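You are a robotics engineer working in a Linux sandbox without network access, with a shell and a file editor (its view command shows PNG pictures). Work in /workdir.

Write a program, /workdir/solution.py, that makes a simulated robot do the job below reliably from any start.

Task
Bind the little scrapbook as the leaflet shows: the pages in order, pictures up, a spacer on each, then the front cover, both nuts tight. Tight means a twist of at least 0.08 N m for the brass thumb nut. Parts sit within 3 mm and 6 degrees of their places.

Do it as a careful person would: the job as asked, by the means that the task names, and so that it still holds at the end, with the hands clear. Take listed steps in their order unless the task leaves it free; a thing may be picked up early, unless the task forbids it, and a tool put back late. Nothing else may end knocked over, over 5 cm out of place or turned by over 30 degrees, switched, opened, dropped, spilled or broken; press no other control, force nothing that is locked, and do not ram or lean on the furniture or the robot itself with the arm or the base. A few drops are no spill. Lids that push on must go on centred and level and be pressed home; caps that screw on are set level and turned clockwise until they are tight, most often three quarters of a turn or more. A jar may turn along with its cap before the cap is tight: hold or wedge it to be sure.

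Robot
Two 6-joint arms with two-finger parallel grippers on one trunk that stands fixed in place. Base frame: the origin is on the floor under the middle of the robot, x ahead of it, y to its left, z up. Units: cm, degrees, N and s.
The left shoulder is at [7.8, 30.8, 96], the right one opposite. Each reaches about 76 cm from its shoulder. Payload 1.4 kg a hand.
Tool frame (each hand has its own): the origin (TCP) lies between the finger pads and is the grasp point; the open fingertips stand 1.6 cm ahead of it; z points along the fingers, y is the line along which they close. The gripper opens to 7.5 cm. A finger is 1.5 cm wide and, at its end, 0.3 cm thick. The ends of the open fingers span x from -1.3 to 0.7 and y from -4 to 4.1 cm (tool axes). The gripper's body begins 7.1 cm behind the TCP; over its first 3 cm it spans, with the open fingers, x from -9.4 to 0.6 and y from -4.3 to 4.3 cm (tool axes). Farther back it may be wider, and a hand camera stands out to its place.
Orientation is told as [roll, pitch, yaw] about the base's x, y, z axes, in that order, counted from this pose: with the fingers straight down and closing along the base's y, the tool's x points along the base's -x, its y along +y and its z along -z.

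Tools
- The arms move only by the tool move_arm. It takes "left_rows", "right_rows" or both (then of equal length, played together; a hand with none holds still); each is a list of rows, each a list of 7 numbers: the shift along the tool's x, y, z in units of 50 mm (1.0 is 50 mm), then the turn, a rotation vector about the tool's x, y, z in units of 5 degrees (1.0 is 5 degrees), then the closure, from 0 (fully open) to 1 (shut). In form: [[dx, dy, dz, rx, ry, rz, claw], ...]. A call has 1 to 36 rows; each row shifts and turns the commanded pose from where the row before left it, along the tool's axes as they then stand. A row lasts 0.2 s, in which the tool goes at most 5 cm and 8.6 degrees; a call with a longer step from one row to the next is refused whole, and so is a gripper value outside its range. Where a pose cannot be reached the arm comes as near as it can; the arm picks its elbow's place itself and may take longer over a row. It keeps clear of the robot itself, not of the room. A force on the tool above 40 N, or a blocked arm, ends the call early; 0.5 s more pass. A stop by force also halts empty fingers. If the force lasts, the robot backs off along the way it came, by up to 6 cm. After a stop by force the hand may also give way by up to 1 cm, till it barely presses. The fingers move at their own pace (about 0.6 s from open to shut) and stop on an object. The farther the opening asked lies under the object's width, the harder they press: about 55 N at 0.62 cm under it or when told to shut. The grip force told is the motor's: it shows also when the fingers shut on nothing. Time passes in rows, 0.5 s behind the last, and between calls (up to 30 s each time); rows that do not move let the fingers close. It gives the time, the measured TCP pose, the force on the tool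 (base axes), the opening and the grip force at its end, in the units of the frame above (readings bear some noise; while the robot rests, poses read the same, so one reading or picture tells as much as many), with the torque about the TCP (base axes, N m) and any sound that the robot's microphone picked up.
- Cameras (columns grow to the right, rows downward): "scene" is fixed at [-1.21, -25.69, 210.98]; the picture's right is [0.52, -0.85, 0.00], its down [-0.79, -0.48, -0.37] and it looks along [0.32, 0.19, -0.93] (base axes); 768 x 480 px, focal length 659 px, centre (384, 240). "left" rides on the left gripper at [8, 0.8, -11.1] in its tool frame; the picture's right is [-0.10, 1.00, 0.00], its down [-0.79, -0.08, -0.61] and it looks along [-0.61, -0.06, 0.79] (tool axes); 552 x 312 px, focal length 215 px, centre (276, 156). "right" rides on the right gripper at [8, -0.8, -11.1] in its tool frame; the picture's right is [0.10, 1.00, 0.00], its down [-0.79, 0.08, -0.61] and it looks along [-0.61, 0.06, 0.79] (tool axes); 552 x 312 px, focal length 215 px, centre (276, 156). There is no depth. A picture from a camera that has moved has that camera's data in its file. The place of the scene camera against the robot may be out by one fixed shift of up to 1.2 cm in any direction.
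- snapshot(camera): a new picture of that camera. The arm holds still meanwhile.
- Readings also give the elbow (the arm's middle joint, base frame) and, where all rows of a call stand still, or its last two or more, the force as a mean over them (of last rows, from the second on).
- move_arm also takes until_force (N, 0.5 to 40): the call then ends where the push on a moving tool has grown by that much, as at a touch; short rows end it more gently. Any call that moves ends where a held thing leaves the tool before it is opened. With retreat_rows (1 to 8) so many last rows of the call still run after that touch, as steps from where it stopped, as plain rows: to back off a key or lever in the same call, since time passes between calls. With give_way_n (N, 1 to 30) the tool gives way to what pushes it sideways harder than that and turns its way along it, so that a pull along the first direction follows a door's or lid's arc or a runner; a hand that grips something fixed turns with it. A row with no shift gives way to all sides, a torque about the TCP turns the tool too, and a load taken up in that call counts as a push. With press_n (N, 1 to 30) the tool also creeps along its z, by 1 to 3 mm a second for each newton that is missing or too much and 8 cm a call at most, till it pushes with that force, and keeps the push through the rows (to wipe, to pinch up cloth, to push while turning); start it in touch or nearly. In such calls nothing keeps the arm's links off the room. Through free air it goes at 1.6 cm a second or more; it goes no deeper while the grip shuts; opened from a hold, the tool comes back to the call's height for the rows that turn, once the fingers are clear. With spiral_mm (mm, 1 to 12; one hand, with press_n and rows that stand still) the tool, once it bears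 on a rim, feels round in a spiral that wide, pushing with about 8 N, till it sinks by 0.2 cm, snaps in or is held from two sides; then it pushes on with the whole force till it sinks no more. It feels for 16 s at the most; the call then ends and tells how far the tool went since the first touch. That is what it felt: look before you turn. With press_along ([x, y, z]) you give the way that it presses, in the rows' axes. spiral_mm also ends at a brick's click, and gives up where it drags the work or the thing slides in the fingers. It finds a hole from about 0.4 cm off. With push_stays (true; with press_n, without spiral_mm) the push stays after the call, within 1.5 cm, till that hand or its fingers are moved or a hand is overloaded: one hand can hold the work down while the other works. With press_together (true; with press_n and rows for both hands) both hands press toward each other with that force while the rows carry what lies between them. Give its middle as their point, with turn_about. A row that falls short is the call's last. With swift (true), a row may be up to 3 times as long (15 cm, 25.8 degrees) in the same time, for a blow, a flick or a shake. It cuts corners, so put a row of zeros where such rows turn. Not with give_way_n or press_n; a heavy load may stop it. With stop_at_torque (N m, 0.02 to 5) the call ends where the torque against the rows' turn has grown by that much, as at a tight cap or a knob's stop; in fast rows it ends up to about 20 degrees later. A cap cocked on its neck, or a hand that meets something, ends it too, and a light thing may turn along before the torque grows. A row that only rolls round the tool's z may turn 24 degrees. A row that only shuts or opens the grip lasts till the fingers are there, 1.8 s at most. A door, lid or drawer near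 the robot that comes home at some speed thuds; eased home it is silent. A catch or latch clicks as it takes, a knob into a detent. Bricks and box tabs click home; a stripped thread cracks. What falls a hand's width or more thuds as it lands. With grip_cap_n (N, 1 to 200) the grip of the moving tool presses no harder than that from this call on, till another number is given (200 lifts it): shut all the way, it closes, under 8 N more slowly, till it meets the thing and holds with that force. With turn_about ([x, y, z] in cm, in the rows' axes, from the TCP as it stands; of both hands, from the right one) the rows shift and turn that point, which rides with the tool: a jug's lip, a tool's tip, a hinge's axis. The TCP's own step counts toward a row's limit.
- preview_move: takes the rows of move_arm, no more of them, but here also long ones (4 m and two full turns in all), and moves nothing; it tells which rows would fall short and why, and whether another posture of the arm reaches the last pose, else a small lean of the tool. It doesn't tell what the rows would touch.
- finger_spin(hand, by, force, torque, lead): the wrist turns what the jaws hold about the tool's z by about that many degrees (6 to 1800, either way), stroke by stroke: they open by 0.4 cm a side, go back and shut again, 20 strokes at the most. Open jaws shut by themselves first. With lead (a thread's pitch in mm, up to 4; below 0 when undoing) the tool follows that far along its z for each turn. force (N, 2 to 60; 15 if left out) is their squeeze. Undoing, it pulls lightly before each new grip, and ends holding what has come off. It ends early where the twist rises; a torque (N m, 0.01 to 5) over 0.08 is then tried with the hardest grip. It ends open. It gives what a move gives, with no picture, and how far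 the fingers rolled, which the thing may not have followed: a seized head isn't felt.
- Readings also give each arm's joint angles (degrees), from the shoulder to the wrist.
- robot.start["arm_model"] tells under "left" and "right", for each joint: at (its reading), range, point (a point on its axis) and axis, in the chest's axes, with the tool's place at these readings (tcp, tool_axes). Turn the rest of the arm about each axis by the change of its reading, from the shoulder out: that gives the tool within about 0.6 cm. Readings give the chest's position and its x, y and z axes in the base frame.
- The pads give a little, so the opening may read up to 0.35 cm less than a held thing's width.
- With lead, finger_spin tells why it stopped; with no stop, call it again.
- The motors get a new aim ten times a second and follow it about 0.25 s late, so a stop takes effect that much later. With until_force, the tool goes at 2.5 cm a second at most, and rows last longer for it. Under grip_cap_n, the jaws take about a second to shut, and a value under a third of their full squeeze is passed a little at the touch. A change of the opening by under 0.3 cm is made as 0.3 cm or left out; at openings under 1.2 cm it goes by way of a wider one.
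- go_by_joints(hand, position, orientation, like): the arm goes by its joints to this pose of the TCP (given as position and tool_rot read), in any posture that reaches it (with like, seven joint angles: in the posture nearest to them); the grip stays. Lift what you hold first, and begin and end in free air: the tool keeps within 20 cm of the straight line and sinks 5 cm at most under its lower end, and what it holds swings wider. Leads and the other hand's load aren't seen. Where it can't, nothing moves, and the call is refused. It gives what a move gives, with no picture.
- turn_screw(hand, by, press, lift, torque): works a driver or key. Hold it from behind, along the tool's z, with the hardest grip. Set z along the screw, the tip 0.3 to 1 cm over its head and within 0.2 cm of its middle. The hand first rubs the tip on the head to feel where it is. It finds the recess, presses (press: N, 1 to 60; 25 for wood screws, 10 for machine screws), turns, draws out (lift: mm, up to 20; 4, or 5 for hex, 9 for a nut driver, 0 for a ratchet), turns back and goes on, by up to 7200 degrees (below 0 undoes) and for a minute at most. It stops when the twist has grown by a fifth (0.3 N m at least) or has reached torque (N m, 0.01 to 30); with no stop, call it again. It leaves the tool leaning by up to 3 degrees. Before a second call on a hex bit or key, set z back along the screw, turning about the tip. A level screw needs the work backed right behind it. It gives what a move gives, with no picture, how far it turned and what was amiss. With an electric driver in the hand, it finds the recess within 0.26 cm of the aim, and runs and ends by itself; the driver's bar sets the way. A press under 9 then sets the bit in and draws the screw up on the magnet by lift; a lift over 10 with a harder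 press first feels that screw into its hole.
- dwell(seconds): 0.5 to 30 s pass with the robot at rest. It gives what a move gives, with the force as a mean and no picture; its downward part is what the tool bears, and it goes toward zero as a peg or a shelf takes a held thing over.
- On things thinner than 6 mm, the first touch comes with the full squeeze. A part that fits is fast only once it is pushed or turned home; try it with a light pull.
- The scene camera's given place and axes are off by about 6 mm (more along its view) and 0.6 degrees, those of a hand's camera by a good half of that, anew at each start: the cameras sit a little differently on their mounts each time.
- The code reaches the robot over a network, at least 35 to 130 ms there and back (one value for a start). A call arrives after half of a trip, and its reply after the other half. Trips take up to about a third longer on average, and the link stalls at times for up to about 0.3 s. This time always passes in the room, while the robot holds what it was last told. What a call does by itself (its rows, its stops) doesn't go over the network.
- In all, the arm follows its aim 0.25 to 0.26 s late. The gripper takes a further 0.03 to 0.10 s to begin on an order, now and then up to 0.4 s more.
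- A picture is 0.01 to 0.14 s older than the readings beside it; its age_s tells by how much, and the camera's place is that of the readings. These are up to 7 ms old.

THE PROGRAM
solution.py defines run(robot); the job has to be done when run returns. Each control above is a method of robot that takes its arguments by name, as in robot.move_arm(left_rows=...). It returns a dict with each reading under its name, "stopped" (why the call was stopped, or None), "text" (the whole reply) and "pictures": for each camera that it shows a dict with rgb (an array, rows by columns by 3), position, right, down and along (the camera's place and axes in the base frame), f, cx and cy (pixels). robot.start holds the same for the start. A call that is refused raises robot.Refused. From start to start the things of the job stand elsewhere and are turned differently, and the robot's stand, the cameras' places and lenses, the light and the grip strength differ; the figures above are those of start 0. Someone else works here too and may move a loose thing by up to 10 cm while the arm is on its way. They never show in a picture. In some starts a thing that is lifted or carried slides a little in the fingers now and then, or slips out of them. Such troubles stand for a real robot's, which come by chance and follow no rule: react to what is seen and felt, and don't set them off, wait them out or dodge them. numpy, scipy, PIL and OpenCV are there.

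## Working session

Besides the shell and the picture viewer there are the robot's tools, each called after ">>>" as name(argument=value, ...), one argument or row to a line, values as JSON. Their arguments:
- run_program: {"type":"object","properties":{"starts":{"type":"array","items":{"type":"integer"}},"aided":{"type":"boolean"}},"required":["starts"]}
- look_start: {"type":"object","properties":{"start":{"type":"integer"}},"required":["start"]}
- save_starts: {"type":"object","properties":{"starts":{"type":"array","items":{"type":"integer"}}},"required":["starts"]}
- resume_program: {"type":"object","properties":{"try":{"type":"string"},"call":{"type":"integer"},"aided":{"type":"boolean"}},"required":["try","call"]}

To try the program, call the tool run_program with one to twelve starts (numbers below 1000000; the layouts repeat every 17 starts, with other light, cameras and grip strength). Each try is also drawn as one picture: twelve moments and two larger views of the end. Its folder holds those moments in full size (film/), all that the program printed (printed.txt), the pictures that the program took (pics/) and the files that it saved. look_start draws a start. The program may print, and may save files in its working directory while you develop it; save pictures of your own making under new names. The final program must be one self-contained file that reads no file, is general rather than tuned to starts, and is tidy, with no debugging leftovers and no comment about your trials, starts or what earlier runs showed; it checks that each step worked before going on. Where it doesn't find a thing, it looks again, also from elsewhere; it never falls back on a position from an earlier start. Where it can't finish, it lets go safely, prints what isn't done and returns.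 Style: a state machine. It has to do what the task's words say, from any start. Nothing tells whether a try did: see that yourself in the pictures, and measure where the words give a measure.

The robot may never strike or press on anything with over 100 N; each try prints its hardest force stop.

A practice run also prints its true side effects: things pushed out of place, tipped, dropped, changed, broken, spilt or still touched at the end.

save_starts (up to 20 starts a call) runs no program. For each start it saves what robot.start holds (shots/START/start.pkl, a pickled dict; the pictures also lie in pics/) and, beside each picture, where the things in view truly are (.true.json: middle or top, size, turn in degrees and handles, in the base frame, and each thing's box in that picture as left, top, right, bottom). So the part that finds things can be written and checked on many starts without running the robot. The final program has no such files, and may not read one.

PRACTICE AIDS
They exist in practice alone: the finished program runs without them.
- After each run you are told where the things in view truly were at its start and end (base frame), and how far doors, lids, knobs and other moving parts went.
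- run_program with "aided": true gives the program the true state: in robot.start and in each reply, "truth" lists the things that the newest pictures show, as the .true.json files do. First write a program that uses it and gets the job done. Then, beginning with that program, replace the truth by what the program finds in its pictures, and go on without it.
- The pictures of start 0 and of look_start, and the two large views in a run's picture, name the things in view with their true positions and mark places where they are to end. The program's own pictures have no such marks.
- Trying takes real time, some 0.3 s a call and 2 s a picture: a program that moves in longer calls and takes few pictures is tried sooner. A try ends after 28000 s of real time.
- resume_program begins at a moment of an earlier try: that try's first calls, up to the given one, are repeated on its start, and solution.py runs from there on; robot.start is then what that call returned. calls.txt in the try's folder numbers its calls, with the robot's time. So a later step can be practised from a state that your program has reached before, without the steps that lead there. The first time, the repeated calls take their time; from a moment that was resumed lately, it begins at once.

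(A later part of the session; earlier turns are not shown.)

```bash
cd /workdir && cat src/d_vision.py src/e_arm.py
```

```text
# ---------------------------------------------------------------- pictures

def told_pose(picture):
    axes = np.c_[picture['right'], picture['down'], picture['along']]
    return pose(Rotation.from_matrix(axes).as_matrix(), picture['position'])


class View:
    """A picture, the frame of its camera, and the gain that takes the models' colours to its own."""

    def __init__(self, picture, camera):
        self.rgb, self.camera, self.gain = picture['rgb'].astype(np.float32), camera, np.ones(3)
        self.focus, self.centre = picture['f'], np.array([picture['cx'], picture['cy']]) - 0.5
        self.size = np.array(self.rgb.shape[1::-1])
        self.follow()

    def follow(self):
        self.pose = self.camera.pose
        self.eye = self.pose[:3, 3]

    def grid(self, step):
        return np.stack(np.meshgrid(*(np.arange(step // 2, size, step) for size in self.size)), -1).reshape(-1, 2)

    def rays(self, pixels):
        return np.c_[(pixels - self.centre) / self.focus, np.ones(len(pixels))] @ self.pose[:3, :3].T

    def project(self, points, camera=None):
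        seen = apply(inv(self.pose if camera is None else camera), points)
        return self.centre + self.focus * seen[..., :2] / np.maximum(seen[..., 2:], 1e-3), seen[..., 2]

    def inside(self, pixels):
        return ((pixels > 4) & (pixels < self.size - 5)).all(-1)

    def sample(self, pixels):
        pixels = pixels.astype(np.float32)
        return cv2.remap(self.rgb, pixels[..., 0], pixels[..., 1], cv2.INTER_CUBIC, borderMode=cv2.BORDER_REPLICATE)

    def cast(self, bodies, pixels):
        """What the models show at the pixels: depth, colour and the index of the body."""
        rays = self.rays(pixels.reshape(-1, 2))
        depth, colour, owner = np.full(len(rays), np.inf), np.full(rays.shape, np.nan), np.full(len(rays), -1)
        for index, body in enumerate(bodies):
            into = inv(body.pose)
            origin, local = apply(into, self.eye), rays @ into[:3, :3].T
            near, far, _ = body.shape.bounds.span(origin, local)
            close = np.flatnonzero((near < far) & (far > 0))
            for solid in body.shape.solids if len(close) else ():
                hit, reach, paint = solid.cast(origin, local[close])
                front = reach < depth[close[hit]]
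                hit = close[hit[front]]
                depth[hit], colour[hit], owner[hit] = reach[front], paint[front], index
        return depth, colour, owner

    def balance(self, bodies):
        """Sets the gain from where the models expect the board, or else from all known colours."""
        pixels = self.grid(8)
        expected, seen = self.cast(bodies, pixels)[1], self.rgb[pixels[:, 1], pixels[:, 0]]
        board = (expected == COLOURS['board']).all(1)
        use = board if board.sum() > 60 else np.isfinite(expected).all(1)
        if use.any():
            self.gain = np.median(seen[use] / expected[use], axis=0)

    def colours_on(self, body, bodies):
        """The picture's colours, less the gain, where a body should show its own colour from among the others."""
        corners, pixels = self.project(apply(body.pose, body.shape.bounds.corners))[0], self.grid(2)
        pixels = pixels[((pixels > corners.min(0)) & (pixels < corners.max(0))).all(1)]
        _, colour, owner = self.cast([body] + [other for other in bodies if other is not body], pixels)
        column, row = pixels[(owner == 0) & ((colour == body.shape.colour).all(1) | (body.shape is NUT))].T
        return self.rgb[row, column] / self.gain

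    def rates(self, points, normals, about):
        """How the points move along their normals, in pixels, as their body is nudged about a point."""
        seen = apply(inv(self.pose), points)
        shift = np.c_[normals, -(normals * seen[:, :2]).sum(1) / seen[:, 2]] @ self.pose[:3, :3].T
        shift *= self.focus / seen[:, 2:]
        return np.c_[shift, np.cross(points - about, shift)]


class Edges:
    """Edge points of one body, and the pixels at which a picture shows them."""

    def __init__(self, body, local, normals, found, trust):
        self.body, self.local, self.normals, self.found, self.trust = body, local, normals, found, trust

    def misses(self, view):
        return ((self.found - view.project(apply(self.body.pose, self.local))[0]) * self.normals).sum(1)

    def match(self, view):
        """The share of the edge points that the picture shows where the model has them."""
        return np.mean((self.trust > 0.25) & (np.abs(self.misses(view)) < 1.0))

    def equations(self, view, tolerance):
        """Robust normal equations for the belief's numbers, damped by what a model can be trusted to."""
        place = self.body.pose
        misses, rates = self.misses(view), view.rates(apply(place, self.local), self.normals, place[:3, 3])
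        weighted = rates.T * (self.trust / (1 + (misses / tolerance) ** 2) ** 2 / max(0.5, tolerance / 2) ** 2)
        nearer = np.r_[self.body.shape.size_doubt * (view.eye - self.body.middle), 0, 0, 0]
        damping = np.linalg.inv(np.eye(6) + weighted @ rates @ (np.diag(spread(0.015, 0.1) ** 2) + np.outer(nearer, nearer)))
        motion = self.body.frame.motion(place[:3, 3]) - view.camera.motion(place[:3, 3])
        return motion.T @ damping @ weighted @ rates @ motion, motion.T @ damping @ weighted @ misses


def visible_edges(view, bodies, wanted):
    """The edge points of the wanted bodies that nothing hides: body index, place on it, pixel, normal, depth."""
    groups = []
    for body in wanted:
        place = body.pose
        edges = body.shape.edges(apply(inv(place), view.eye))
        pixels, depth = view.project(apply(place, edges[:, :3]))
        along = unit(view.project(apply(place, edges[:, :3] + 0.01 * edges[:, 3:]))[0] - pixels)
        groups.append((np.full(len(edges), bodies.index(body)), edges[:, :3], pixels, along @ [[0, 1], [-1, 0]], depth))
    who, local, pixels, normals, depth = map(np.concatenate, zip(*groups))
    shown = (depth > 2) & view.inside(pixels)
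    shown[shown] = view.cast(bodies, pixels[shown])[0] > depth[shown] - 0.12
    return who[shown], local[shown], pixels[shown], normals[shown], depth[shown]


ACROSS = np.arange(-3.75, 4, 0.5)
RUNS, EVEN_LIGHT = 5, 0.0006


def expected_runs(view, bodies, covers, who, pixels, normals, distance):
    """The runs of one colour that the models show across each edge point, and how far they can be relied on.

    Three more runs, a red, a green and a blue one, stand for a background whose colour is not known.
    """
    depth, colour, owner = (array.reshape(len(who), len(ACROSS), *array.shape[1:]) for array in
                            view.cast(bodies + covers, pixels[:, None] + ACROSS[:, None] * normals[:, None]))
    own, middle = owner == who[:, None], len(ACROSS) // 2
    free = np.isnan(colour).any(2) | ((owner >= len(bodies)) & ~own)
    hidden = free & ~own & (depth < distance[:, None] - 0.6)
    colour = np.where(free[..., None], 0, colour * view.gain)
    steps = np.abs(np.diff(colour, axis=1)).sum(2)
    run = np.cumsum(np.pad(steps > 0, ((0, 0), (1, 0))), axis=1)
    breaks = hidden[:, 1:] | hidden[:, :-1] | ((steps > 0) & ~own[:, 1:] & ~own[:, :-1])
    cuts = np.cumsum(np.pad(breaks, ((0, 0), (1, 0))), axis=1)
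    run += RUNS // 2 - run[:, [middle]] + 1
    sure = (cuts == cuts[:, [middle]]) & (run >= 0) & (run < RUNS) & ~hidden
    window = np.clip(1 - 3 * gaussian_filter1d(1.0 - sure, 1.5, axis=1), 0, 1)
    usable = (steps[:, middle - 1] > 15 * view.gain.mean()) & (window[:, middle - 1:middle + 1].min(1) > 0.6)
    window *= np.exp(-0.5 * (ACROSS / np.where(free, 1.8, 2.6)) ** 2)
    runs = ((run[:, None] == np.arange(RUNS)[:, None]) & sure[:, None])[..., None] * colour[:, None]
    runs = np.concatenate([runs, 100.0 * (free & sure)[:, None, :, None] * np.eye(3)[:, None]], axis=1)
    return gaussian_filter1d(runs, 1.5, axis=2, mode='nearest'), window, usable & own[:, middle - 1:middle + 1].any(1)


def measure_edges(view, bodies, covers, wanted, reach):
    """Slides the models' colours along each edge's normal, up to reach pixels, to where they fit best.

    Each run of colour takes its own brightness, as shadows fall unevenly; on brass, brightness is left out.
    """
    who, local, pixels, normals, depth = visible_edges(view, bodies + covers, wanted)
    if not len(who):
        return []
    runs, window, usable = expected_runs(view, bodies, covers, who, pixels, normals, depth)
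    if not usable.any():
        return []
    who, local, pixels, normals, runs, window = (array[usable] for array in (who, local, pixels, normals, runs, window))
    shifts = np.arange(-2 * reach, 2 * reach + 1) / 2
    spots = pixels[:, None] + np.arange(ACROSS[0] - reach, ACROSS[-1] + reach + 0.1, 0.5)[:, None] * normals[:, None]
    sideways = (normals @ [[0, 1], [-1, 0]])[:, None]
    seen = gaussian_filter1d(sum(view.sample(spots + k * sideways) for k in (-0.9, 0, 0.9)) / 3, 0.7, axis=1)
    seen = np.lib.stride_tricks.sliding_window_view(seen, len(ACROSS), axis=1).swapaxes(2, 3)
    glare = np.array([body.shape.shiny * unit(body.shape.colour * view.gain) if body.shape.shiny else 0 * Z
                      for body in bodies + covers])[who, None, None]
    share = (window / window.sum(1, keepdims=True))[:, None, :, None]

    def prepared(profiles):
        profiles = profiles - glare * (profiles * glare).sum(3, keepdims=True)
        level = (profiles * share).sum(2, keepdims=True)
        return ((profiles - 0.75 * level) * np.sqrt(share)).reshape(*profiles.shape[:2], -1), (level ** 2).sum((2, 3))

    (runs, brightness), (seen, level) = prepared(runs), prepared(seen)
    present = (brightness > 1) & (np.arange(RUNS + 3) < RUNS)
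    link = np.diff(np.eye(RUNS + 3), axis=0) * (present[:, 1:] & present[:, :-1])[..., None]
    stiffness = EVEN_LIGHT * (np.sqrt(brightness) * present).sum(1)[:, None, None] ** 2 * link.swapaxes(1, 2) @ link
    stiffness += 1e-3 * np.eye(RUNS + 3)
    overlap, power = seen @ runs.swapaxes(1, 2), (seen ** 2).sum(2)
    left = power - ((overlap @ np.linalg.inv(runs @ runs.swapaxes(1, 2) + stiffness)) * overlap).sum(2)
    contrast = np.maximum(power - 0.25 ** 2 * level, 0)
    likeness = (contrast - left) / (contrast + 6 * view.gain.mean() ** 2)
    each, best = np.arange(len(who)), np.clip((likeness - 0.15 * (shifts / reach) ** 2).argmax(1), 1, len(shifts) - 2)
    before, peak, after = (likeness[each, best + k] for k in (-1, 0, 1))
    shift = shifts[best] + 0.5 * np.clip(0.5 * (before - after) / np.minimum(before - 2 * peak + after, -1e-6), -1, 1)
    found, trust = pixels + shift[:, None] * normals, np.clip((peak - 0.4) / 0.4, 0, 1)
    groups = [(body, who == (bodies + covers).index(body)) for body in wanted]
    return [Edges(body, local[mine], normals[mine], found[mine], trust[mine]) for body, mine in groups if mine.sum() >= 8]


def shows_wrong_face(view, nut):
    """Whether the face that a nut shows belies its pose: only its bottom has a hole."""
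    facing = unit(apply(inv(nut.pose), view.eye) - nut.shape.middle)[2]
    rings = np.array([ring((NUT_HEIGHT if facing > 0 else 0.05) * Z, radius, 16)[:, :3] for radius in (0.08, 0.52)])
    inner, outer = view.sample(view.project(apply(nut.pose, rings))[0]).sum(2)
    return abs(facing) > 0.4 and (inner.mean() < 0.6 * np.percentile(outer, 20)) == (facing > 0)


def merit(body, match):
    """How good a fit is. A nut's outline fits several slants, but it seldom lies tipped."""
    slant = min(tilt(body.pose), 180 - tilt(body.pose))
    return match - body.shape.round * (0 if slant < 15 else 0.05 if slant > 75 else 0.25)


def colour_features(rgb):
    logs = np.log(np.maximum(rgb, 0) + 4)
    return np.stack([logs[..., 0] - logs[..., 1], logs[..., 2] - logs[..., 1], logs.mean(-1)], -1)


def colour_likeness(rgb, shape, shading=0.4):
    """From 0 to 1, how much colours are like a shape's own. Brass mirrors its surroundings, so it gets more leeway."""
    unlike = (colour_features(rgb) - colour_features(shape.colour)) / ((0.2, 0.4, 0.7) if shape.round else (0.13, 0.15, shading))
    return np.exp(-0.5 * (unlike ** 2).sum(-1))


def colour_pattern(shape, gap, size):
    """Seen from above about its middle: where a shape has its own colour, and a rim where it has not."""
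    offsets = (np.arange(size) - size // 2) * gap
    points = shape.middle + np.stack(np.meshgrid(offsets, offsets, [0]), -1).reshape(-1, 3)
    eye, depth, colour = shape.middle + 1000 * Z, np.full(len(points), np.inf), np.zeros(points.shape)
    for solid in shape.solids:
        hit, reach, paint = solid.cast(eye, points - eye)
        front = reach < depth[hit]
        depth[hit[front]], colour[hit[front]] = reach[front], paint[front]
    own = (colour == shape.colour).all(1).reshape(size, size).astype(np.float32)
    near = cv2.dilate(own, cv2.getStructuringElement(cv2.MORPH_ELLIPSE, (2 * round(0.9 / gap) + 1,) * 2))
    return own, (near - own) * np.isfinite(colour).all(1).reshape(size, size).astype(np.float32)


def colour_guesses(view, shape, plane, zone, hidden, count):
    """Places in a zone of a level plane at which the picture has the shape's colour pattern, best first.

    Each is given as the poses that it may mean: a long shape may lie either way round.
    """
    gap = 0.2 if shape.round else 0.25
    xs, ys = np.arange(*zone[:2], gap), np.arange(*zone[2:], gap)
    pixels, depth = view.project(apply(plane, np.stack(np.meshgrid(xs, ys, [0]), -1)[:, :, 0]))
    free = view.inside(pixels) & (depth > 2) & (depth < 70)
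    free[free] = ~hidden(pixels[free], depth[free])
    alike, free = (colour_likeness(view.sample(pixels) / view.gain, shape) * free).astype(np.float32), free.astype(np.float32)
    size = 2 * round((np.linalg.norm((shape.high - shape.low)[:2]) / 2 + 1) / gap) + 1
    pattern, best, angles = colour_pattern(shape, gap, size), np.zeros(free.shape), np.zeros(free.shape)
    for angle in [0] if shape.round else range(0, 360, 10):
        spin, shares = cv2.getRotationMatrix2D((size // 2, size // 2), -angle, 1), []
        for mask in pattern:
            mask = cv2.warpAffine(mask, spin, (size, size)) / mask.sum()
            total, shown = (cv2.filter2D(image, -1, mask, borderType=cv2.BORDER_CONSTANT) for image in (alike, free))
            shares.append(total / np.maximum(shown, 0.7))
        score = shares[0] - shares[1]
        angles[score > best] = angle
        best = np.maximum(best, score)
    guesses = []
    while len(guesses) < count and best.max() > 0.2:
        row, column = np.unravel_index(best.argmax(), best.shape)
        guesses.append([plane @ pose(turn(Z, angles[row, column] + half), (xs[column], ys[row], 0))
                        @ pose(at=-shape.middle * (1, 1, 0)) for half in ((0, 180) if shape.long else (0,))])
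        cv2.circle(best, (int(column), int(row)), round(1.6 / gap), 0, -1)
    return guesses


# ---------------------------------------------------------------- arms
# Joints here: swing, shoulder, elbow, wrist pitch, wrist side, roll.

SHOULDERS = dict(left=np.array([6.0, 30.0, 96.0]), right=np.array([6.0, -30.0, 96.0]))
SHOULDER_OUT, UPPER_ARM, FOREARM, STRAIGHT_ELBOW, WRIST_LINK = 2.0, 26.4, 25.224, 13.76, 7.4
WRIST_TO_TCP = np.array([4.4, 0, 16.6])
JOINT_LOW, JOINT_HIGH = np.array([-110, -40, 18, -87.5, -85, -117.5]), np.array([110, 110, 150, 87.5, 85, 117.5])
INWARD_SWING = 68
FRICTION = np.array([0.25, 1.0, 0.7, 0.9, 0.5, 0.5])
LEAST_STROKE = np.array([1.2, 2.8, 2.5, 2.5, 1.8, 1.8])
SLACK = spread(0.22, 0.35)
ROW_UNITS = spread(5, 5)
OPEN = 7.5


def tool_at(shoulder, joints):
    swing, upper, elbow, wrist, side, roll = joints
    pitch = 180 - upper - elbow - wrist
    links, angles = [UPPER_ARM, FOREARM, WRIST_LINK], np.radians([upper, upper + elbow - STRAIGHT_ELBOW, 180 - pitch])
    plane = turn(Z, swing)
    rot = plane @ turn(Y, -pitch) @ turn(X, side) @ turn(Z, roll) @ FINGERS_DOWN
    return pose(rot, shoulder + plane @ (SHOULDER_OUT + links @ np.sin(angles), 0, links @ np.cos(angles))
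                + rot @ WRIST_TO_TCP)


def joints_at(shoulder, tool):
    """The joint angles for a pose of the tool. Beyond reach, the elbow's angle falls below straight."""
    wrist = tool[:3, 3] - tool[:3, :3] @ WRIST_TO_TCP - shoulder
    swing = np.degrees(np.arctan2(wrist[1], wrist[0]))
    rot = turn(Z, -swing) @ tool[:3, :3] @ FINGERS_DOWN
    pitch, side, roll = np.arctan2(-rot[0, 2], rot[2, 2]), np.arcsin(-rot[1, 2]), np.arctan2(rot[1, 0], rot[1, 1])
    out = np.hypot(*wrist[:2]) - SHOULDER_OUT - WRIST_LINK * np.sin(pitch)
    up = wrist[2] + WRIST_LINK * np.cos(pitch)
    cosine = (out ** 2 + up ** 2 - UPPER_ARM ** 2 - FOREARM ** 2) / (2 * UPPER_ARM * FOREARM)
    bend = np.arccos(max(cosine, -1)) if cosine < 1 else 1 - cosine
    upper = np.arctan2(out, up) - np.arctan2(FOREARM * np.sin(bend), UPPER_ARM + FOREARM * np.cos(bend))
    upper, bend, pitch, side, roll = np.degrees([upper, bend, pitch, side, roll])
    elbow = bend + STRAIGHT_ELBOW
    return np.array([swing, upper, elbow, 180 - pitch - upper - elbow, side, roll])


def joint_room(joints):
    """The degrees that the joints have to spare. For the stretched arm, each cm to spare counts as four."""
    return min((joints - JOINT_LOW).min(), (JOINT_HIGH - joints).min(), 26 * np.radians(joints[2] - STRAIGHT_ELBOW) ** 2)


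class Setback(Exception):
    """A step did not work."""


class Stopped(Setback):
    """A move ended early."""


class Arm:
    """One arm. As a frame it is where the tool truly is: the readings plus their estimated errors."""

    def __init__(self, robot, belief, name):
        self.robot, self.belief, self.name, self.shoulder = robot, belief, name, SHOULDERS[name]
        self.offsets, self.slack = belief.add([1.0, 1.5, 2.0, 3.0, 3.0, 3.0]), belief.add(SLACK)
        self.joints = self.aim = self.goal = self.command = self.rows_unconfirmed = self.reply = self.held_width = None
        self.droop, self.practice, self.opening, self.fingers_found = np.zeros(6), 0, OPEN, False
        self.take_reply(robot.start)
        self.lose_aim()
        mount = inv(tool_at(self.shoulder, self.joints)) @ told_pose(robot.start['pictures'][name])
        self.camera = Frame(belief, self, mount, spread(0.22, 0.35))
        self.camera.loosen(0.45 * Z, 0, mount[:3, :3])
        self.fingers = [Body('finger', finger_shape(side), self) for side in (-1, 1)]
        self.palm = Body('palm', palm_shape(), self)

    @property
    def pose(self):
        return self.pose_for(self.joints)

    def pose_for(self, joints):
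        return nudge(tool_at(self.shoulder, joints + self.belief.mean[self.offsets]), self.belief.mean[self.slack])

    def joints_for(self, tool):
        return joints_at(self.shoulder, nudge(tool, -self.belief.mean[self.slack])) - self.belief.mean[self.offsets]

    def room(self, tool):
        """How many degrees the joints have to spare at a pose; below zero it is out of reach or too near the trunk."""
        joints = self.joints_for(tool)
        return min(joint_room(joints), joint_room(joints_at(self.shoulder, tool)), INWARD_SWING + np.sign(self.shoulder[1]) * joints[0])

    def motion(self, point):
        here, rows = self.pose, np.zeros((6, len(self.belief.mean)))
        rows[:, self.slack] = np.eye(6)
        for index, step in enumerate(np.eye(6) * 0.01):
            change = (self.pose_for(self.joints + step) - here) / 0.01
            spin = change[:3, :3] @ here[:3, :3].T
            rows[:, self.offsets.start + index] = *change[:3, 3], spin[2, 1], spin[0, 2], spin[1, 0]
        return carried_to(point - here[:3, 3]) @ rows

    @property
    def width(self):
        return self.reply[self.name + '_width']

    def covers(self):
        """The bodies of the hand, as they stand now."""
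        for side, finger in zip((-1, 1), self.fingers):
            finger.offset = pose(at=side * self.width / 2 * Y)
        return [*self.fingers, self.palm]

    def take_reading(self, tool):
        if self.joints is not None:
            change = change_between(tool_at(self.shoulder, self.joints), tool)
            moved = np.linalg.norm(change * (1, 1, 1, 20, 20, 20))
            self.belief.fade(self.slack, np.exp(-moved / 40 - min(moved, 0.3) / 4), SLACK)
        self.joints = joints_at(self.shoulder, tool)

    def take_reply(self, reply):
        self.reply = reply
        rot = Rotation.from_euler('xyz', reply[self.name + '_tool_rot'], degrees=True).as_matrix()
        self.take_reading(pose(rot @ FINGERS_DOWN, reply[self.name + '_position']))

    def photograph(self):
        picture = self.robot.snapshot(camera=self.name)['pictures'][self.name]
        self.take_reading(told_pose(picture) @ inv(self.camera.anchor))
        if self.goal is not None:
            self.learn_droop()
        return View(picture, self.camera)

    def learn_droop(self):
        """Corrects later aims by how far the joints have stayed off their goal; the more tries at a place, the less."""
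        self.practice += 1
        self.droop = np.clip(self.droop + max(0.3, 0.7 / self.practice) * (self.goal - self.joints), -2, 2)
        self.goal = None

    def lose_aim(self):
        """At the start and after a stop, the arm's aim is only known to lie near where it stands."""
        self.aim, self.command, self.rows_unconfirmed = self.joints, tool_at(self.shoulder, self.joints), np.inf

    def confirm_aim(self, after_rows=0):
        """Gives the aim as an absolute pose, since rows add up with small errors. For free air only."""
        if self.rows_unconfirmed <= after_rows:
            return
        angles = Rotation.from_matrix(self.command[:3, :3] @ FINGERS_DOWN).as_euler('xyz', degrees=True)
        try:
            self.take_reply(self.robot.go_by_joints(
                hand=self.name, position=self.command[:3, 3].tolist(), orientation=angles.tolist(),
                like=list(self.reply[self.name + '_joint angles'])))
        except self.robot.Refused:
            return
        self.rows_unconfirmed = 0
        self.check_hold()

    def play(self, aims, openings=None, **options):
        """Moves through joint aims, a row for each, or more rows where a step is too long for one."""
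        rows, self.goal = [], None
        for aim, self.opening in zip(np.clip(aims, JOINT_LOW, JOINT_HIGH), openings or [self.opening] * len(aims)):
            change = change_between(self.command, tool_at(self.shoulder, aim))
            count = int(max(np.linalg.norm(change[:3]) / 4, np.degrees(np.linalg.norm(change[3:])) / 8.2)) + 1
            for share in np.arange(1, count + 1) / count:
                tool = tool_at(self.shoulder, self.aim + share * (aim - self.aim))
                row = np.round(change_between(np.eye(4), inv(self.command) @ tool) / ROW_UNITS, 3) * (aim != self.aim).any()
                self.command = self.command @ nudge(np.eye(4), row * ROW_UNITS)
                rows.append([*row.tolist(), float(1 - self.opening / OPEN)])
            self.aim = aim
        self.rows_unconfirmed += len(rows)
        for first in range(0, len(rows), 36):
            self.take_reply(self.robot.move_arm(**{self.name + '_rows': rows[first:first + 36]}, **options))
            stopped = self.reply['stopped'] or 'out of reach' in self.reply['text'] and 'out of reach'
            if stopped:
                self.lose_aim()
            if stopped == 'out of reach':
                self.confirm_aim()
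            self.check_hold()
            if stopped:
                raise Stopped(f'the {self.name} arm stopped: {stopped}')

    def check_hold(self):
        """Opens at once when a held thing is gone, lest the fingers shut on something else."""
        if self.opening > 0:
            self.held_width = None
        elif self.held_width is None:
            self.held_width = self.width
        elif self.width < self.held_width - 0.4 or self.reply[self.name + '_finger_force'] < 1.5:
            self.play([self.aim], [min(self.held_width + 1.4, OPEN)])
            raise Setback(f'the {self.name} hand has lost its hold')

    def grip(self, force):
        self.play([self.aim], [0], grip_cap_n=force)

    def release(self, opening):
        """Stops pressing on what the hand holds, then opens."""
        self.play([self.joints + self.droop] * 2, [self.opening, opening])

    def within_reach(self, tool):
        """The pose, drawn toward the shoulder as far as the elbow needs it."""
        inward = unit((self.shoulder - tool[:3, 3]) * (1, 1, 0))
        while min(self.joints_for(tool)[2], joints_at(self.shoulder, tool)[2]) < JOINT_LOW[2] + 4:
            tool = pose(at=0.2 * inward) @ tool
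        return tool

    def route(self, start, end, step):
        """Joint angles along a straight way of the TCP."""
        first, last = self.joints_for(start), self.joints_for(end)
        change = change_between(start, end)
        count = int(max(np.linalg.norm(change[:3]) / step, np.abs(last - first)[5] / 7)) + 1
        return [self.joints_for(self.within_reach(pose(self.pose_for(first + share * (last - first))[:3, :3],
                                                       start[:3, 3] + share * change[:3])))
                for share in np.arange(1, count + 1) / count]

    def travel(self, tool, height, opening=None):
        """Goes to a pose, with the TCP no lower than height between the way up and the way down."""
        here = self.pose
        up, over = (self.within_reach(raised(end, max(0, height - end[2, 3]))) for end in (here, tool))
        route = self.route(here, up, 1.5) + self.route(up, over, 3.0) + self.route(over, tool, 1.5)
        self.practice = 0
        self.play([joints + self.droop for joints in route], opening and [opening] * len(route))

    def rise(self, height):
        """Goes straight up to a height, if it is lower."""
        self.travel(self.within_reach(raised(self.pose, max(0, height - self.pose[2, 3]))), 0)
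        self.confirm_aim()

    def approach(self, tool):
        """Backs off and comes down on a pose, always in the same way, so that the joints' friction repeats."""
        if self.room(tool) < -1:
            raise Setback(f'a pose is beyond the {self.name} arm')
        goal = self.joints_for(tool)
        stroke = goal - self.joints_for(self.within_reach(raised(tool, 2.0)))
        way = np.where(stroke < -0.05, -1, 1)
        stroke = way * np.maximum(np.abs(stroke), LEAST_STROKE)
        aim = goal + self.droop + way * FRICTION
        self.play([aim - share * stroke for share in (0.5, 1, *np.linspace(1, 0, 9) ** 2)])
        self.goal = goal

    def glide(self, tools, grip=None, **options):
        """Follows a smooth way, each joint aimed ahead by its friction. With grip, the fingers shut first."""
        goals = np.array([self.joints] + [self.joints_for(tool) for tool in tools])
        aims = list(goals[1:] + self.droop + np.clip(np.diff(goals, axis=0) / 0.15, -1, 1) * FRICTION)
        if grip:
            self.play([self.aim] + aims, [0] * len(goals), grip_cap_n=grip, **options)
        else:
            self.play(aims, **options)
            self.goal = goals[-1]

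    def shift(self, by):
        """Adds a small shift, told in base axes, to the present aim."""
        here = self.pose
        start = self.joints_for(here)
        self.play([self.aim + self.joints_for(pose(at=share * by) @ here) - start for share in (0.25, 0.5, 0.75, 1)])
```

```bash
cd /workdir && cat src/f_scene.py
```

```text
# ---------------------------------------------------------------- scene

PAGES = ('blue', 'yellow', 'green', 'pink')
TABLE_ZONE, BOOK_ZONE = np.add(BOARD, (-12, -1, -14, 14)), (-8, 8, -15, 6)
BOOK_PLAY = spread((0.07, 0.07, 0.015), (0.1, 0.1, 0.8))


class Part(Body):
    """A loose thing. Its frame rides with the board, a hand or the book, and with nothing while it is not found."""

    def __init__(self, name, shape, belief):
        super().__init__(name, shape, Frame(belief))
        self.level_known = self.bound = False

    @property
    def known(self):
        return self.frame.parent is not None

    @property
    def held(self):
        return isinstance(self.frame.parent, Arm)

    def loosen(self, shift, degrees):
        """Allows for a motion of the part: between the pads of a hand, on what it lies on, or freely."""
        degrees = degrees * (0.2 if self.shape.round else 1)
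        if self.held:
            self.frame.loosen(0, np.multiply(degrees, (0.15, 1, 0.15)))
            if self.shape.round:
                self.frame.loosen(np.multiply(shift, (0.2, 0.2, 1)), 0, self.frame.parent.pose[:3, :3].T)
            else:
                self.frame.loosen(np.multiply(shift, (1, 0.1, 1)), 0)
        elif self.level_known:
            self.frame.loosen((shift, shift, 0), (0, 0, degrees))
        else:
            self.frame.loosen(shift, degrees)

    def forget(self):
        self.frame.parent, self.level_known, self.bound = None, False, False
        self.shape = NUT if self.shape.round else self.shape


class Scene:
    """What is known of the arms and the things, and how pictures add to it."""

    def __init__(self, robot):
        self.belief, self.matches = Belief(), {}
        self.arms = [Arm(robot, self.belief, name) for name in ('left', 'right')]
        self.board, self.board_known = Frame(self.belief), False
        self.book = Frame(self.belief, self.board, deviations=0.5 * BOOK_PLAY)
        self.ground, self.cradle = Body('board', board_shape(), self.board), Body('cradle', cradle_shape(), self.board)
        self.back, self.rests = Body('back', back_shape(), self.book), Body('rests', rests_shape(), self.board)
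        self.fixture = [self.ground, self.cradle, self.back, Body('posts', posts_shape(), self.book), self.rests]
        shapes = [(name + ' page', page_shape(COLOURS[name])) for name in PAGES]
        shapes += [('front cover', front_shape())] + [('spacer', spacer_shape())] * 4 + [('nut', NUT)] * 2
        self.parts = [Part(name, shape, self.belief) for name, shape in shapes]
        self.nuts = self.parts[-2:]

    @property
    def bodies(self):
        return self.fixture + [part for part in self.parts if part.known]

    @property
    def covers(self):
        return [body for arm in self.arms for body in arm.covers()]

    @property
    def stack(self):
        return sorted((part for part in self.parts if part.bound and not part.shape.round), key=lambda part: part.frame.local[2, 3])

    @property
    def stack_top(self):
        return BACK_TOP + sum(part.shape.thickness for part in self.stack)

    def in_book(self, body):
        return inv(self.book.pose) @ body.pose

    def doubt(self, view, body):
        """By how many pixels a body may lie off in a view."""
        point = body.pose[:3, 3]
        motion = body.frame.motion(point) - view.camera.motion(point)
        return np.sqrt(np.trace(motion[:3] @ self.belief.cov @ motion[:3].T) / 2) * view.focus / np.linalg.norm(point - view.eye)

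    def fit(self, view, wanted, reach, prior):
        """Moves the belief's mean to fit the wanted bodies' edges. Gives their matches and the new covariance."""
        belief = self.belief
        while True:
            view.follow()
            edges = measure_edges(view, self.bodies, self.covers, wanted, reach)
            if not edges:
                return {}, belief.cov
            for tolerance in np.maximum(0.5, 0.6 * reach * 0.6 ** np.arange(4)):
                information, pull = map(sum, zip(*(group.equations(view, tolerance) for group in edges)))
                system = np.eye(len(prior)) + belief.cov @ information
                belief.mean = belief.mean + np.linalg.solve(system, belief.cov @ pull + prior - belief.mean)
                view.follow()
            if reach <= 2:
                cov = np.linalg.solve(system, belief.cov)
                return {group.body: group.match(view) for group in edges}, (cov + cov.T) / 2
            reach = max(2, round(reach / 2.2))

    def draws(self, count):
        return np.random.default_rng(0).multivariate_normal(self.belief.mean, self.belief.cov, count, method='eigh')

    def coarse_starts(self, view, count):
        """The likely values of the belief under which the models' colours fall best on the picture's."""
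        pixels = view.grid(6)
        depth, colour, owner = view.cast(self.bodies + self.covers, pixels)
        use = np.isfinite(colour).all(1) & (owner < len(self.bodies))
        if not use.any():
            return []
        points = view.eye + depth[use, None] * view.rays(pixels[use])
        _, kind, sizes = np.unique(colour[use], axis=0, return_inverse=True, return_counts=True)
        weights, expected = 1 / np.sqrt(sizes[kind.ravel()]), colour_features(colour[use])
        features = colour_features(cv2.blur(view.rgb, (3, 3)) / view.gain)
        draws, scores = self.draws(800), []
        for motion in (draws - self.belief.mean) @ (view.camera.motion(view.eye) - self.board.motion(view.eye)).T:
            spots = view.project(points, nudge(view.pose, motion))[0]
            column, row = np.clip(spots.round(), 0, view.size - 1).astype(int).T
            scores.append(weights @ np.exp(-0.5 * (((features[row, column] - expected) / (0.13, 0.15, 0.4)) ** 2).sum(1)))
        return draws[np.argsort(scores)[::-1][:count]]

    def best_fit(self, view, wanted, reach, starts, enough=SURE_MATCH):
        """Fits the wanted bodies from one start after the other, till they match: score, matches and state."""
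        belief, prior = self.belief, self.belief.mean.copy()
        best, mostly_covered = (0, {}, belief.state), [self.rests, *self.stack[:-2]]
        for belief.mean in starts:
            matches, cov = self.fit(view, wanted, reach, prior)
            telling = [match for body, match in matches.items() if match > GOOD_MATCH or body not in mostly_covered]
            if telling and np.mean(telling) > best[0]:
                best = np.mean(telling), matches, (belief.mean, cov)
            if best[0] > enough:
                break
        belief.mean = prior
        view.follow()
        return best

    def register(self, view):
        """Fits all that is known to a view, and learns from the bodies that match. Tells whether it fitted."""
        belief, prior = self.belief, self.belief.mean.copy()
        view.follow()
        view.balance(self.bodies + self.covers)
        reach = int(np.clip(2.5 * self.doubt(view, self.ground), 3, 12))
        best = self.best_fit(view, self.bodies, reach, [prior])
        if best[0] < SURE_MATCH:
            best = max(best, self.best_fit(view, self.bodies, 7, self.coarse_starts(view, 5)), key=lambda fit: fit[0])
        score, matches, (mean, cov) = best
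        self.matches = matches if score > 0.45 else {}
        if self.matches:
            belief.mean = mean
            fitting = [body for body, match in self.matches.items() if match > body.shape.least_match]
            belief.cov = self.fit(view, fitting, 2, prior)[1] if 0 < len(fitting) < len(self.matches) else cov
            view.balance(self.bodies + self.covers)
        view.follow()
        return bool(self.matches)

    def follow(self, view, part, enough):
        """Looks round a part's place for a better fit, in case that it has slid or tipped: the farther off, the better."""
        for shift, degrees, gain in ((0.25, 4, 0.1), (0.6, 12, 0.25)):
            if self.matches.get(part, 1) > enough:
                break
            before = self.belief.state
            part.loosen(shift, degrees)
            match, _, state = self.best_fit(view, [part], 6, [self.belief.mean, *self.draws(8)], 0.88)
            if match > max(GOOD_MATCH, self.matches[part] + gain):
                note('FOLLOWED', part.name, self.matches[part], match, state[0][part.frame.slot] - before[0][part.frame.slot])
                self.belief.state, self.matches[part] = state, match
            else:
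                self.belief.state = before
            view.follow()

    def sees(self, part):
        return part.known and self.matches.get(part, 0) > part.shape.least_match

    def look(self, arm, focus=None):
        """Takes a picture and learns from it, most of all about one part."""
        view = arm.photograph()
        self.belief.fade(self.book.slot, 0.99, BOOK_PLAY)
        for part in self.parts:
            if not part.bound:
                part.loosen(0.01, 0.6 if part.held else 0.08)
        if not self.register(view):
            raise Setback('a picture shows nothing that is known')
        if arm.opening and not arm.fingers_found:
            self.find_fingers(arm, view)
        if focus and focus.known and (focus.held or focus.shape is not CROWN):
            self.follow(view, focus, GOOD_MATCH if focus.held and focus.shape is not CROWN else SURE_MATCH)
        for part in self.parts:
            if self.sees(part) and not part.level_known and part.frame.parent is self.board:
                self.set_level(part)
        return view

    def shake_book(self):
        """Allows for the book having moved in its cradle, and the parts on their posts."""
        self.belief.fade(self.book.slot, 0.85, BOOK_PLAY)
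        for part in self.stack:
            part.frame.loosen((0.02, 0.02, 0.005), (0, 0, 0.5))

    def find_fingers(self, arm, view):
        """Learns from the open fingers' outline how the camera sits on the hand."""
        _, matches, state = self.best_fit(view, arm.fingers, 8, [self.belief.mean, *self.draws(60)], 0.82)
        arm.fingers_found = min(matches.get(finger, 0) for finger in arm.fingers) > GOOD_MATCH
        note('fingers', arm.name, *matches.values(), state[0][arm.camera.slot])
        if arm.fingers_found:
            self.belief.state = state
            view.follow()

    def bears(self, nut, foot):
        """Whether a nut can stand with its foot at a point on the board's frame: on something, and not in anything."""
        under, inside = (min(body.gap(apply(self.board.pose, foot + rise * Z)) for body in self.bodies if body is not nut)
                         for rise in (-0.1, 0.45))
        return under < 0.3 and inside > 0.25

    def set_level(self, part):
        """Takes in that a part lies flat on a rest, the board, the table or the book, once only one can be meant."""
        place, slot, is_nut = part.frame.local, part.frame.slot, part.shape.round
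        slant, doubts = 90 * round(tilt(place) / 90) * is_nut, self.belief.cov[slot, slot][2, :3]
        floor = place[2, 3] - {0: 0, 90: NUT_RADIUS, 180: NUT_HEIGHT + 0.05}[slant]
        foot = np.r_[apply(place, part.shape.middle)[:2], floor]
        if is_nut:
            levels = [level for level in (*LEVELS, self.stack_top) if abs(level - floor) < 0.3 + 2.5 * np.sqrt(doubts[2])
                      and self.bears(part, foot + (level - floor) * doubts / doubts[2])]
        else:
            levels = [level for level in LEVELS if abs(level - floor) < 0.2 and doubts[2] < 0.12 ** 2]
        if len(levels) == 1 and abs(tilt(place) - slant) < (15 if is_nut else 3):
            part.frame.anchor = pose(turn(unit(np.cross(Z, place[:3, 2])), slant - tilt(place)) @ place[:3, :3], place[:3, 3])
            self.belief.mean[slot] = change_between(part.frame.anchor, place)
            self.belief.tell(slot.start + 2, levels[0] - floor, 0.02)
            for index in (slot.start + 3, slot.start + 4):
                self.belief.tell(index, 0, np.radians(0.3))
            part.level_known = True

    def hider(self, view, bodies, twins=()):
        """A test for the points, given as pixels and depths, that bodies or hands hide or that lie over a twin."""
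        pixels = np.stack(np.meshgrid(*(np.arange(1, size, 3) for size in view.size)), -1)
        depth, _, owner = view.cast([*twins, *bodies, *self.covers], pixels)
        depth[(owner >= 0) & (owner < len(twins))] = 0
        depth = cv2.erode(np.minimum(depth, 1e3).reshape(pixels.shape[:2]), np.ones((2, 2)))
        return lambda pixels, far: depth[(pixels[:, 1] // 3).astype(int), (pixels[:, 0] // 3).astype(int)] < far - 0.1

    def find_board(self, view):
        """Looks for the back cover's white sheet on the green board."""
        features = colour_features(view.rgb)
        green = (features[..., :2] < 0.03).all(2) & (features[..., :2].sum(2) < -0.22)
        green &= view.rgb[..., 1] > np.percentile(view.rgb[..., 1], 20)
        if green.mean() < 0.04:
            return view
        view.gain = np.median(view.rgb[green], axis=0) / COLOURS['board']
        before = self.belief.state
        plane = pose(at=(0, 0, BOOK_HEIGHT + BACK_TOP))
        for guess in sum(colour_guesses(view, self.back.shape, plane, (20, 80, -50, 50), self.hider(view, []), 3), []):
            self.board.put(None, raised(guess, -BACK_TOP), spread((2, 2, 0.1), (0, 0, 6)))
            if self.register(view) and min(self.matches.get(body, 0) for body in self.fixture[:3]) > 0.82:
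                self.board_known = True
                break
            self.belief.state = before
        return view

    def confirm(self, view, part):
        """From close by, makes sure how a part lies, as other ways may have fitted from afar. Tells whether it lies as believed."""
        believed, match, frame = part.pose, self.matches.get(part, 0), part.frame
        before, needed = (self.belief.state, frame.parent, frame.anchor, part.level_known), merit(part, match) + 0.1
        note('merit', match, needed)
        if needed < 0.92:
            found = self.try_tips(view, part, *self.level_places(part))
            change = np.abs(apply(part.pose, np.outer((0, 1), Z)) - apply(believed, np.outer((0, 1), Z))).max()
            if match > part.shape.least_match and (not found or change < 0.25 or merit(part, self.matches[part]) < needed):
                self.belief.state, frame.parent, frame.anchor, part.level_known = before
                view.follow()
        if part.known and part.shape.round and shows_wrong_face(view, part):
            frame.put(self.board, inv(self.board.pose) @ part.pose @ NUT.turned(turn(X, 180)), spread(0.15, 4))
            part.level_known = False
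        return part.known and np.allclose(part.pose, believed)

    def review(self, view):
        """In an overview, follows the loose parts, and forgets those that are gone from their place."""
        for part in self.parts:
            if part.known and not part.bound and part in self.matches and np.linalg.norm(part.middle - view.eye) < 42:
                self.follow(view, part, GOOD_MATCH)
                if self.matches[part] < FAIR_MATCH:
                    note('GONE', part.name, self.matches[part], part.frame.local)
                    part.forget()

    def places_by_colour(self, view, part, level, zone):
        """Lists of level poses on the board's frame, a list for each spot that has the part's colour."""
        rise = 0.6 * part.shape.high[2]
        twins = [other for other in self.parts if other.known and other.name == part.name]
        hidden = self.hider(view, self.bodies[1:], twins)
        guesses = colour_guesses(view, part.shape, raised(self.board.pose, level + rise), zone, hidden, 3)
        return [[raised(inv(self.board.pose) @ guess, -rise) for guess in ways] for ways in guesses]

    def search(self, view, part):
        """Looks in a view for a part that lies level on its rests, the board or the table."""
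        level, deviations = (BOARD_LEVEL, (1, 1, 0)) if part.shape.round else (REST_LEVEL - 0.2, (4, 4, 8))
        return any(self.try_places(view, part, self.board, places, spread((0.8, 0.8, 0.6), deviations), SURE_MATCH)
                   for places in self.places_by_colour(view, part, level, TABLE_ZONE))

    def search_posts(self, view, part):
        """Looks in a view for a part that sits on the posts, at any height."""
        heights = np.arange(self.stack_top, POST_TOP + 0.15, 0.3)
        if part.shape.round:
            part.shape, places = CROWN, [pose(at=foot + height * Z) for foot in HOLES for height in heights]
            return self.try_places(view, part, self.book, places, spread((0.05, 0.05, 0.1), (1, 1, 0)), GOOD_MATCH)
        places = [pose(rotation(sag * (height - self.stack_top) / 10 * X), height * Z)
                  for height in heights for sag in range(1 + part.shape.long)]
        return self.try_places(view, part, self.book, places, spread((0.1, 0.1, 0.2), (4, 4, 2)), SURE_MATCH)

    def search_fallen(self, view, part):
        """Looks in a view for a part that lies tipped in any way, on the board or on the book."""
        for level, zone in ((REST_LEVEL - 0.4, TABLE_ZONE), (self.stack_top + 0.3, BOOK_ZONE)):
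            for places in self.places_by_colour(view, part, level, zone):
                if self.try_tips(view, part, *places):
                    return self.try_tips(view, part, *self.level_places(part))
        return False

    def level_places(self, part):
        """The level poses on the board's frame that have the part's middle and, either way round, its heading."""
        place = inv(self.board.pose) @ pose(turn(Z, heading(part.pose)), part.middle) @ pose(at=-part.shape.middle)
        return [place @ part.shape.turned(turn(Z, half)) for half in ((0, 180) if part.shape.long else (0,))]

    def try_tips(self, view, part, *places):
        """Fits a part in all the ways that it may lie about some level places on the board's frame."""
        places = [place @ part.shape.turned(tip) for place in places for tip in part.shape.tips]
        return self.try_places(view, part, self.board, places, spread(0.8, 10), GOOD_MATCH)

    def try_places(self, view, part, parent, places, deviations, least):
        """Fits a part from each of some places and keeps the best fit, if it is good enough."""
        before, results, part.level_known = self.belief.state, [], False
        for place in places:
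            part.frame.put(parent, place, deviations)
            matches, cov = self.fit(view, [part], 5, self.belief.mean.copy())
            if matches.get(part, 0) > least and self.plausible(view, part):
                results.append((merit(part, matches[part]), matches[part], place, (self.belief.mean, cov)))
            self.belief.state = before
        if results:
            _, self.matches[part], part.frame.anchor, self.belief.state = max(results, key=lambda result: result[0])
            note('FOUND', part.name, self.matches[part], self.in_book(part), tilt(part.pose), len(places))
        else:
            part.forget()
        view.follow()
        return part.known

    def plausible(self, view, part):
        """Whether a fitted part lies where a part can lie, apart from its twins, and has its colour in the picture."""
        out, _, height = apply(inv(self.board.pose), part.middle)
        twins = [other for other in self.parts if other.known and other.name == part.name and (other.shape.round or not other.bound)]
        if (out > TABLE_ZONE[1] or not TABLE_LEVEL - 0.4 < height < POST_TOP + 1.2 or self.cradle.gap(part.middle + 0.3 * Z) < 0.25
                or any(other is not part and np.linalg.norm(other.middle - part.middle) < 1.2 for other in twins)):
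            return False
        return self.coloured(view, part, 0.25)

    def coloured(self, view, part, least):
        """Whether the picture has a part's colour at its place. The flat parts' edges are alike, but their hues are not."""
        colours = view.colours_on(part, self.bodies + self.covers)
        if len(colours) < (4 if part.shape.round else 16) or colour_likeness(colours, part.shape, 0.65).mean() < least:
            return False
        hue = np.median(colour_features(colours), axis=0)[:2]
        nearest = min(self.parts[:-2], key=lambda flat: np.linalg.norm(colour_features(flat.shape.colour)[:2] - hue))
        return part.shape.round or nearest.name == part.name
```

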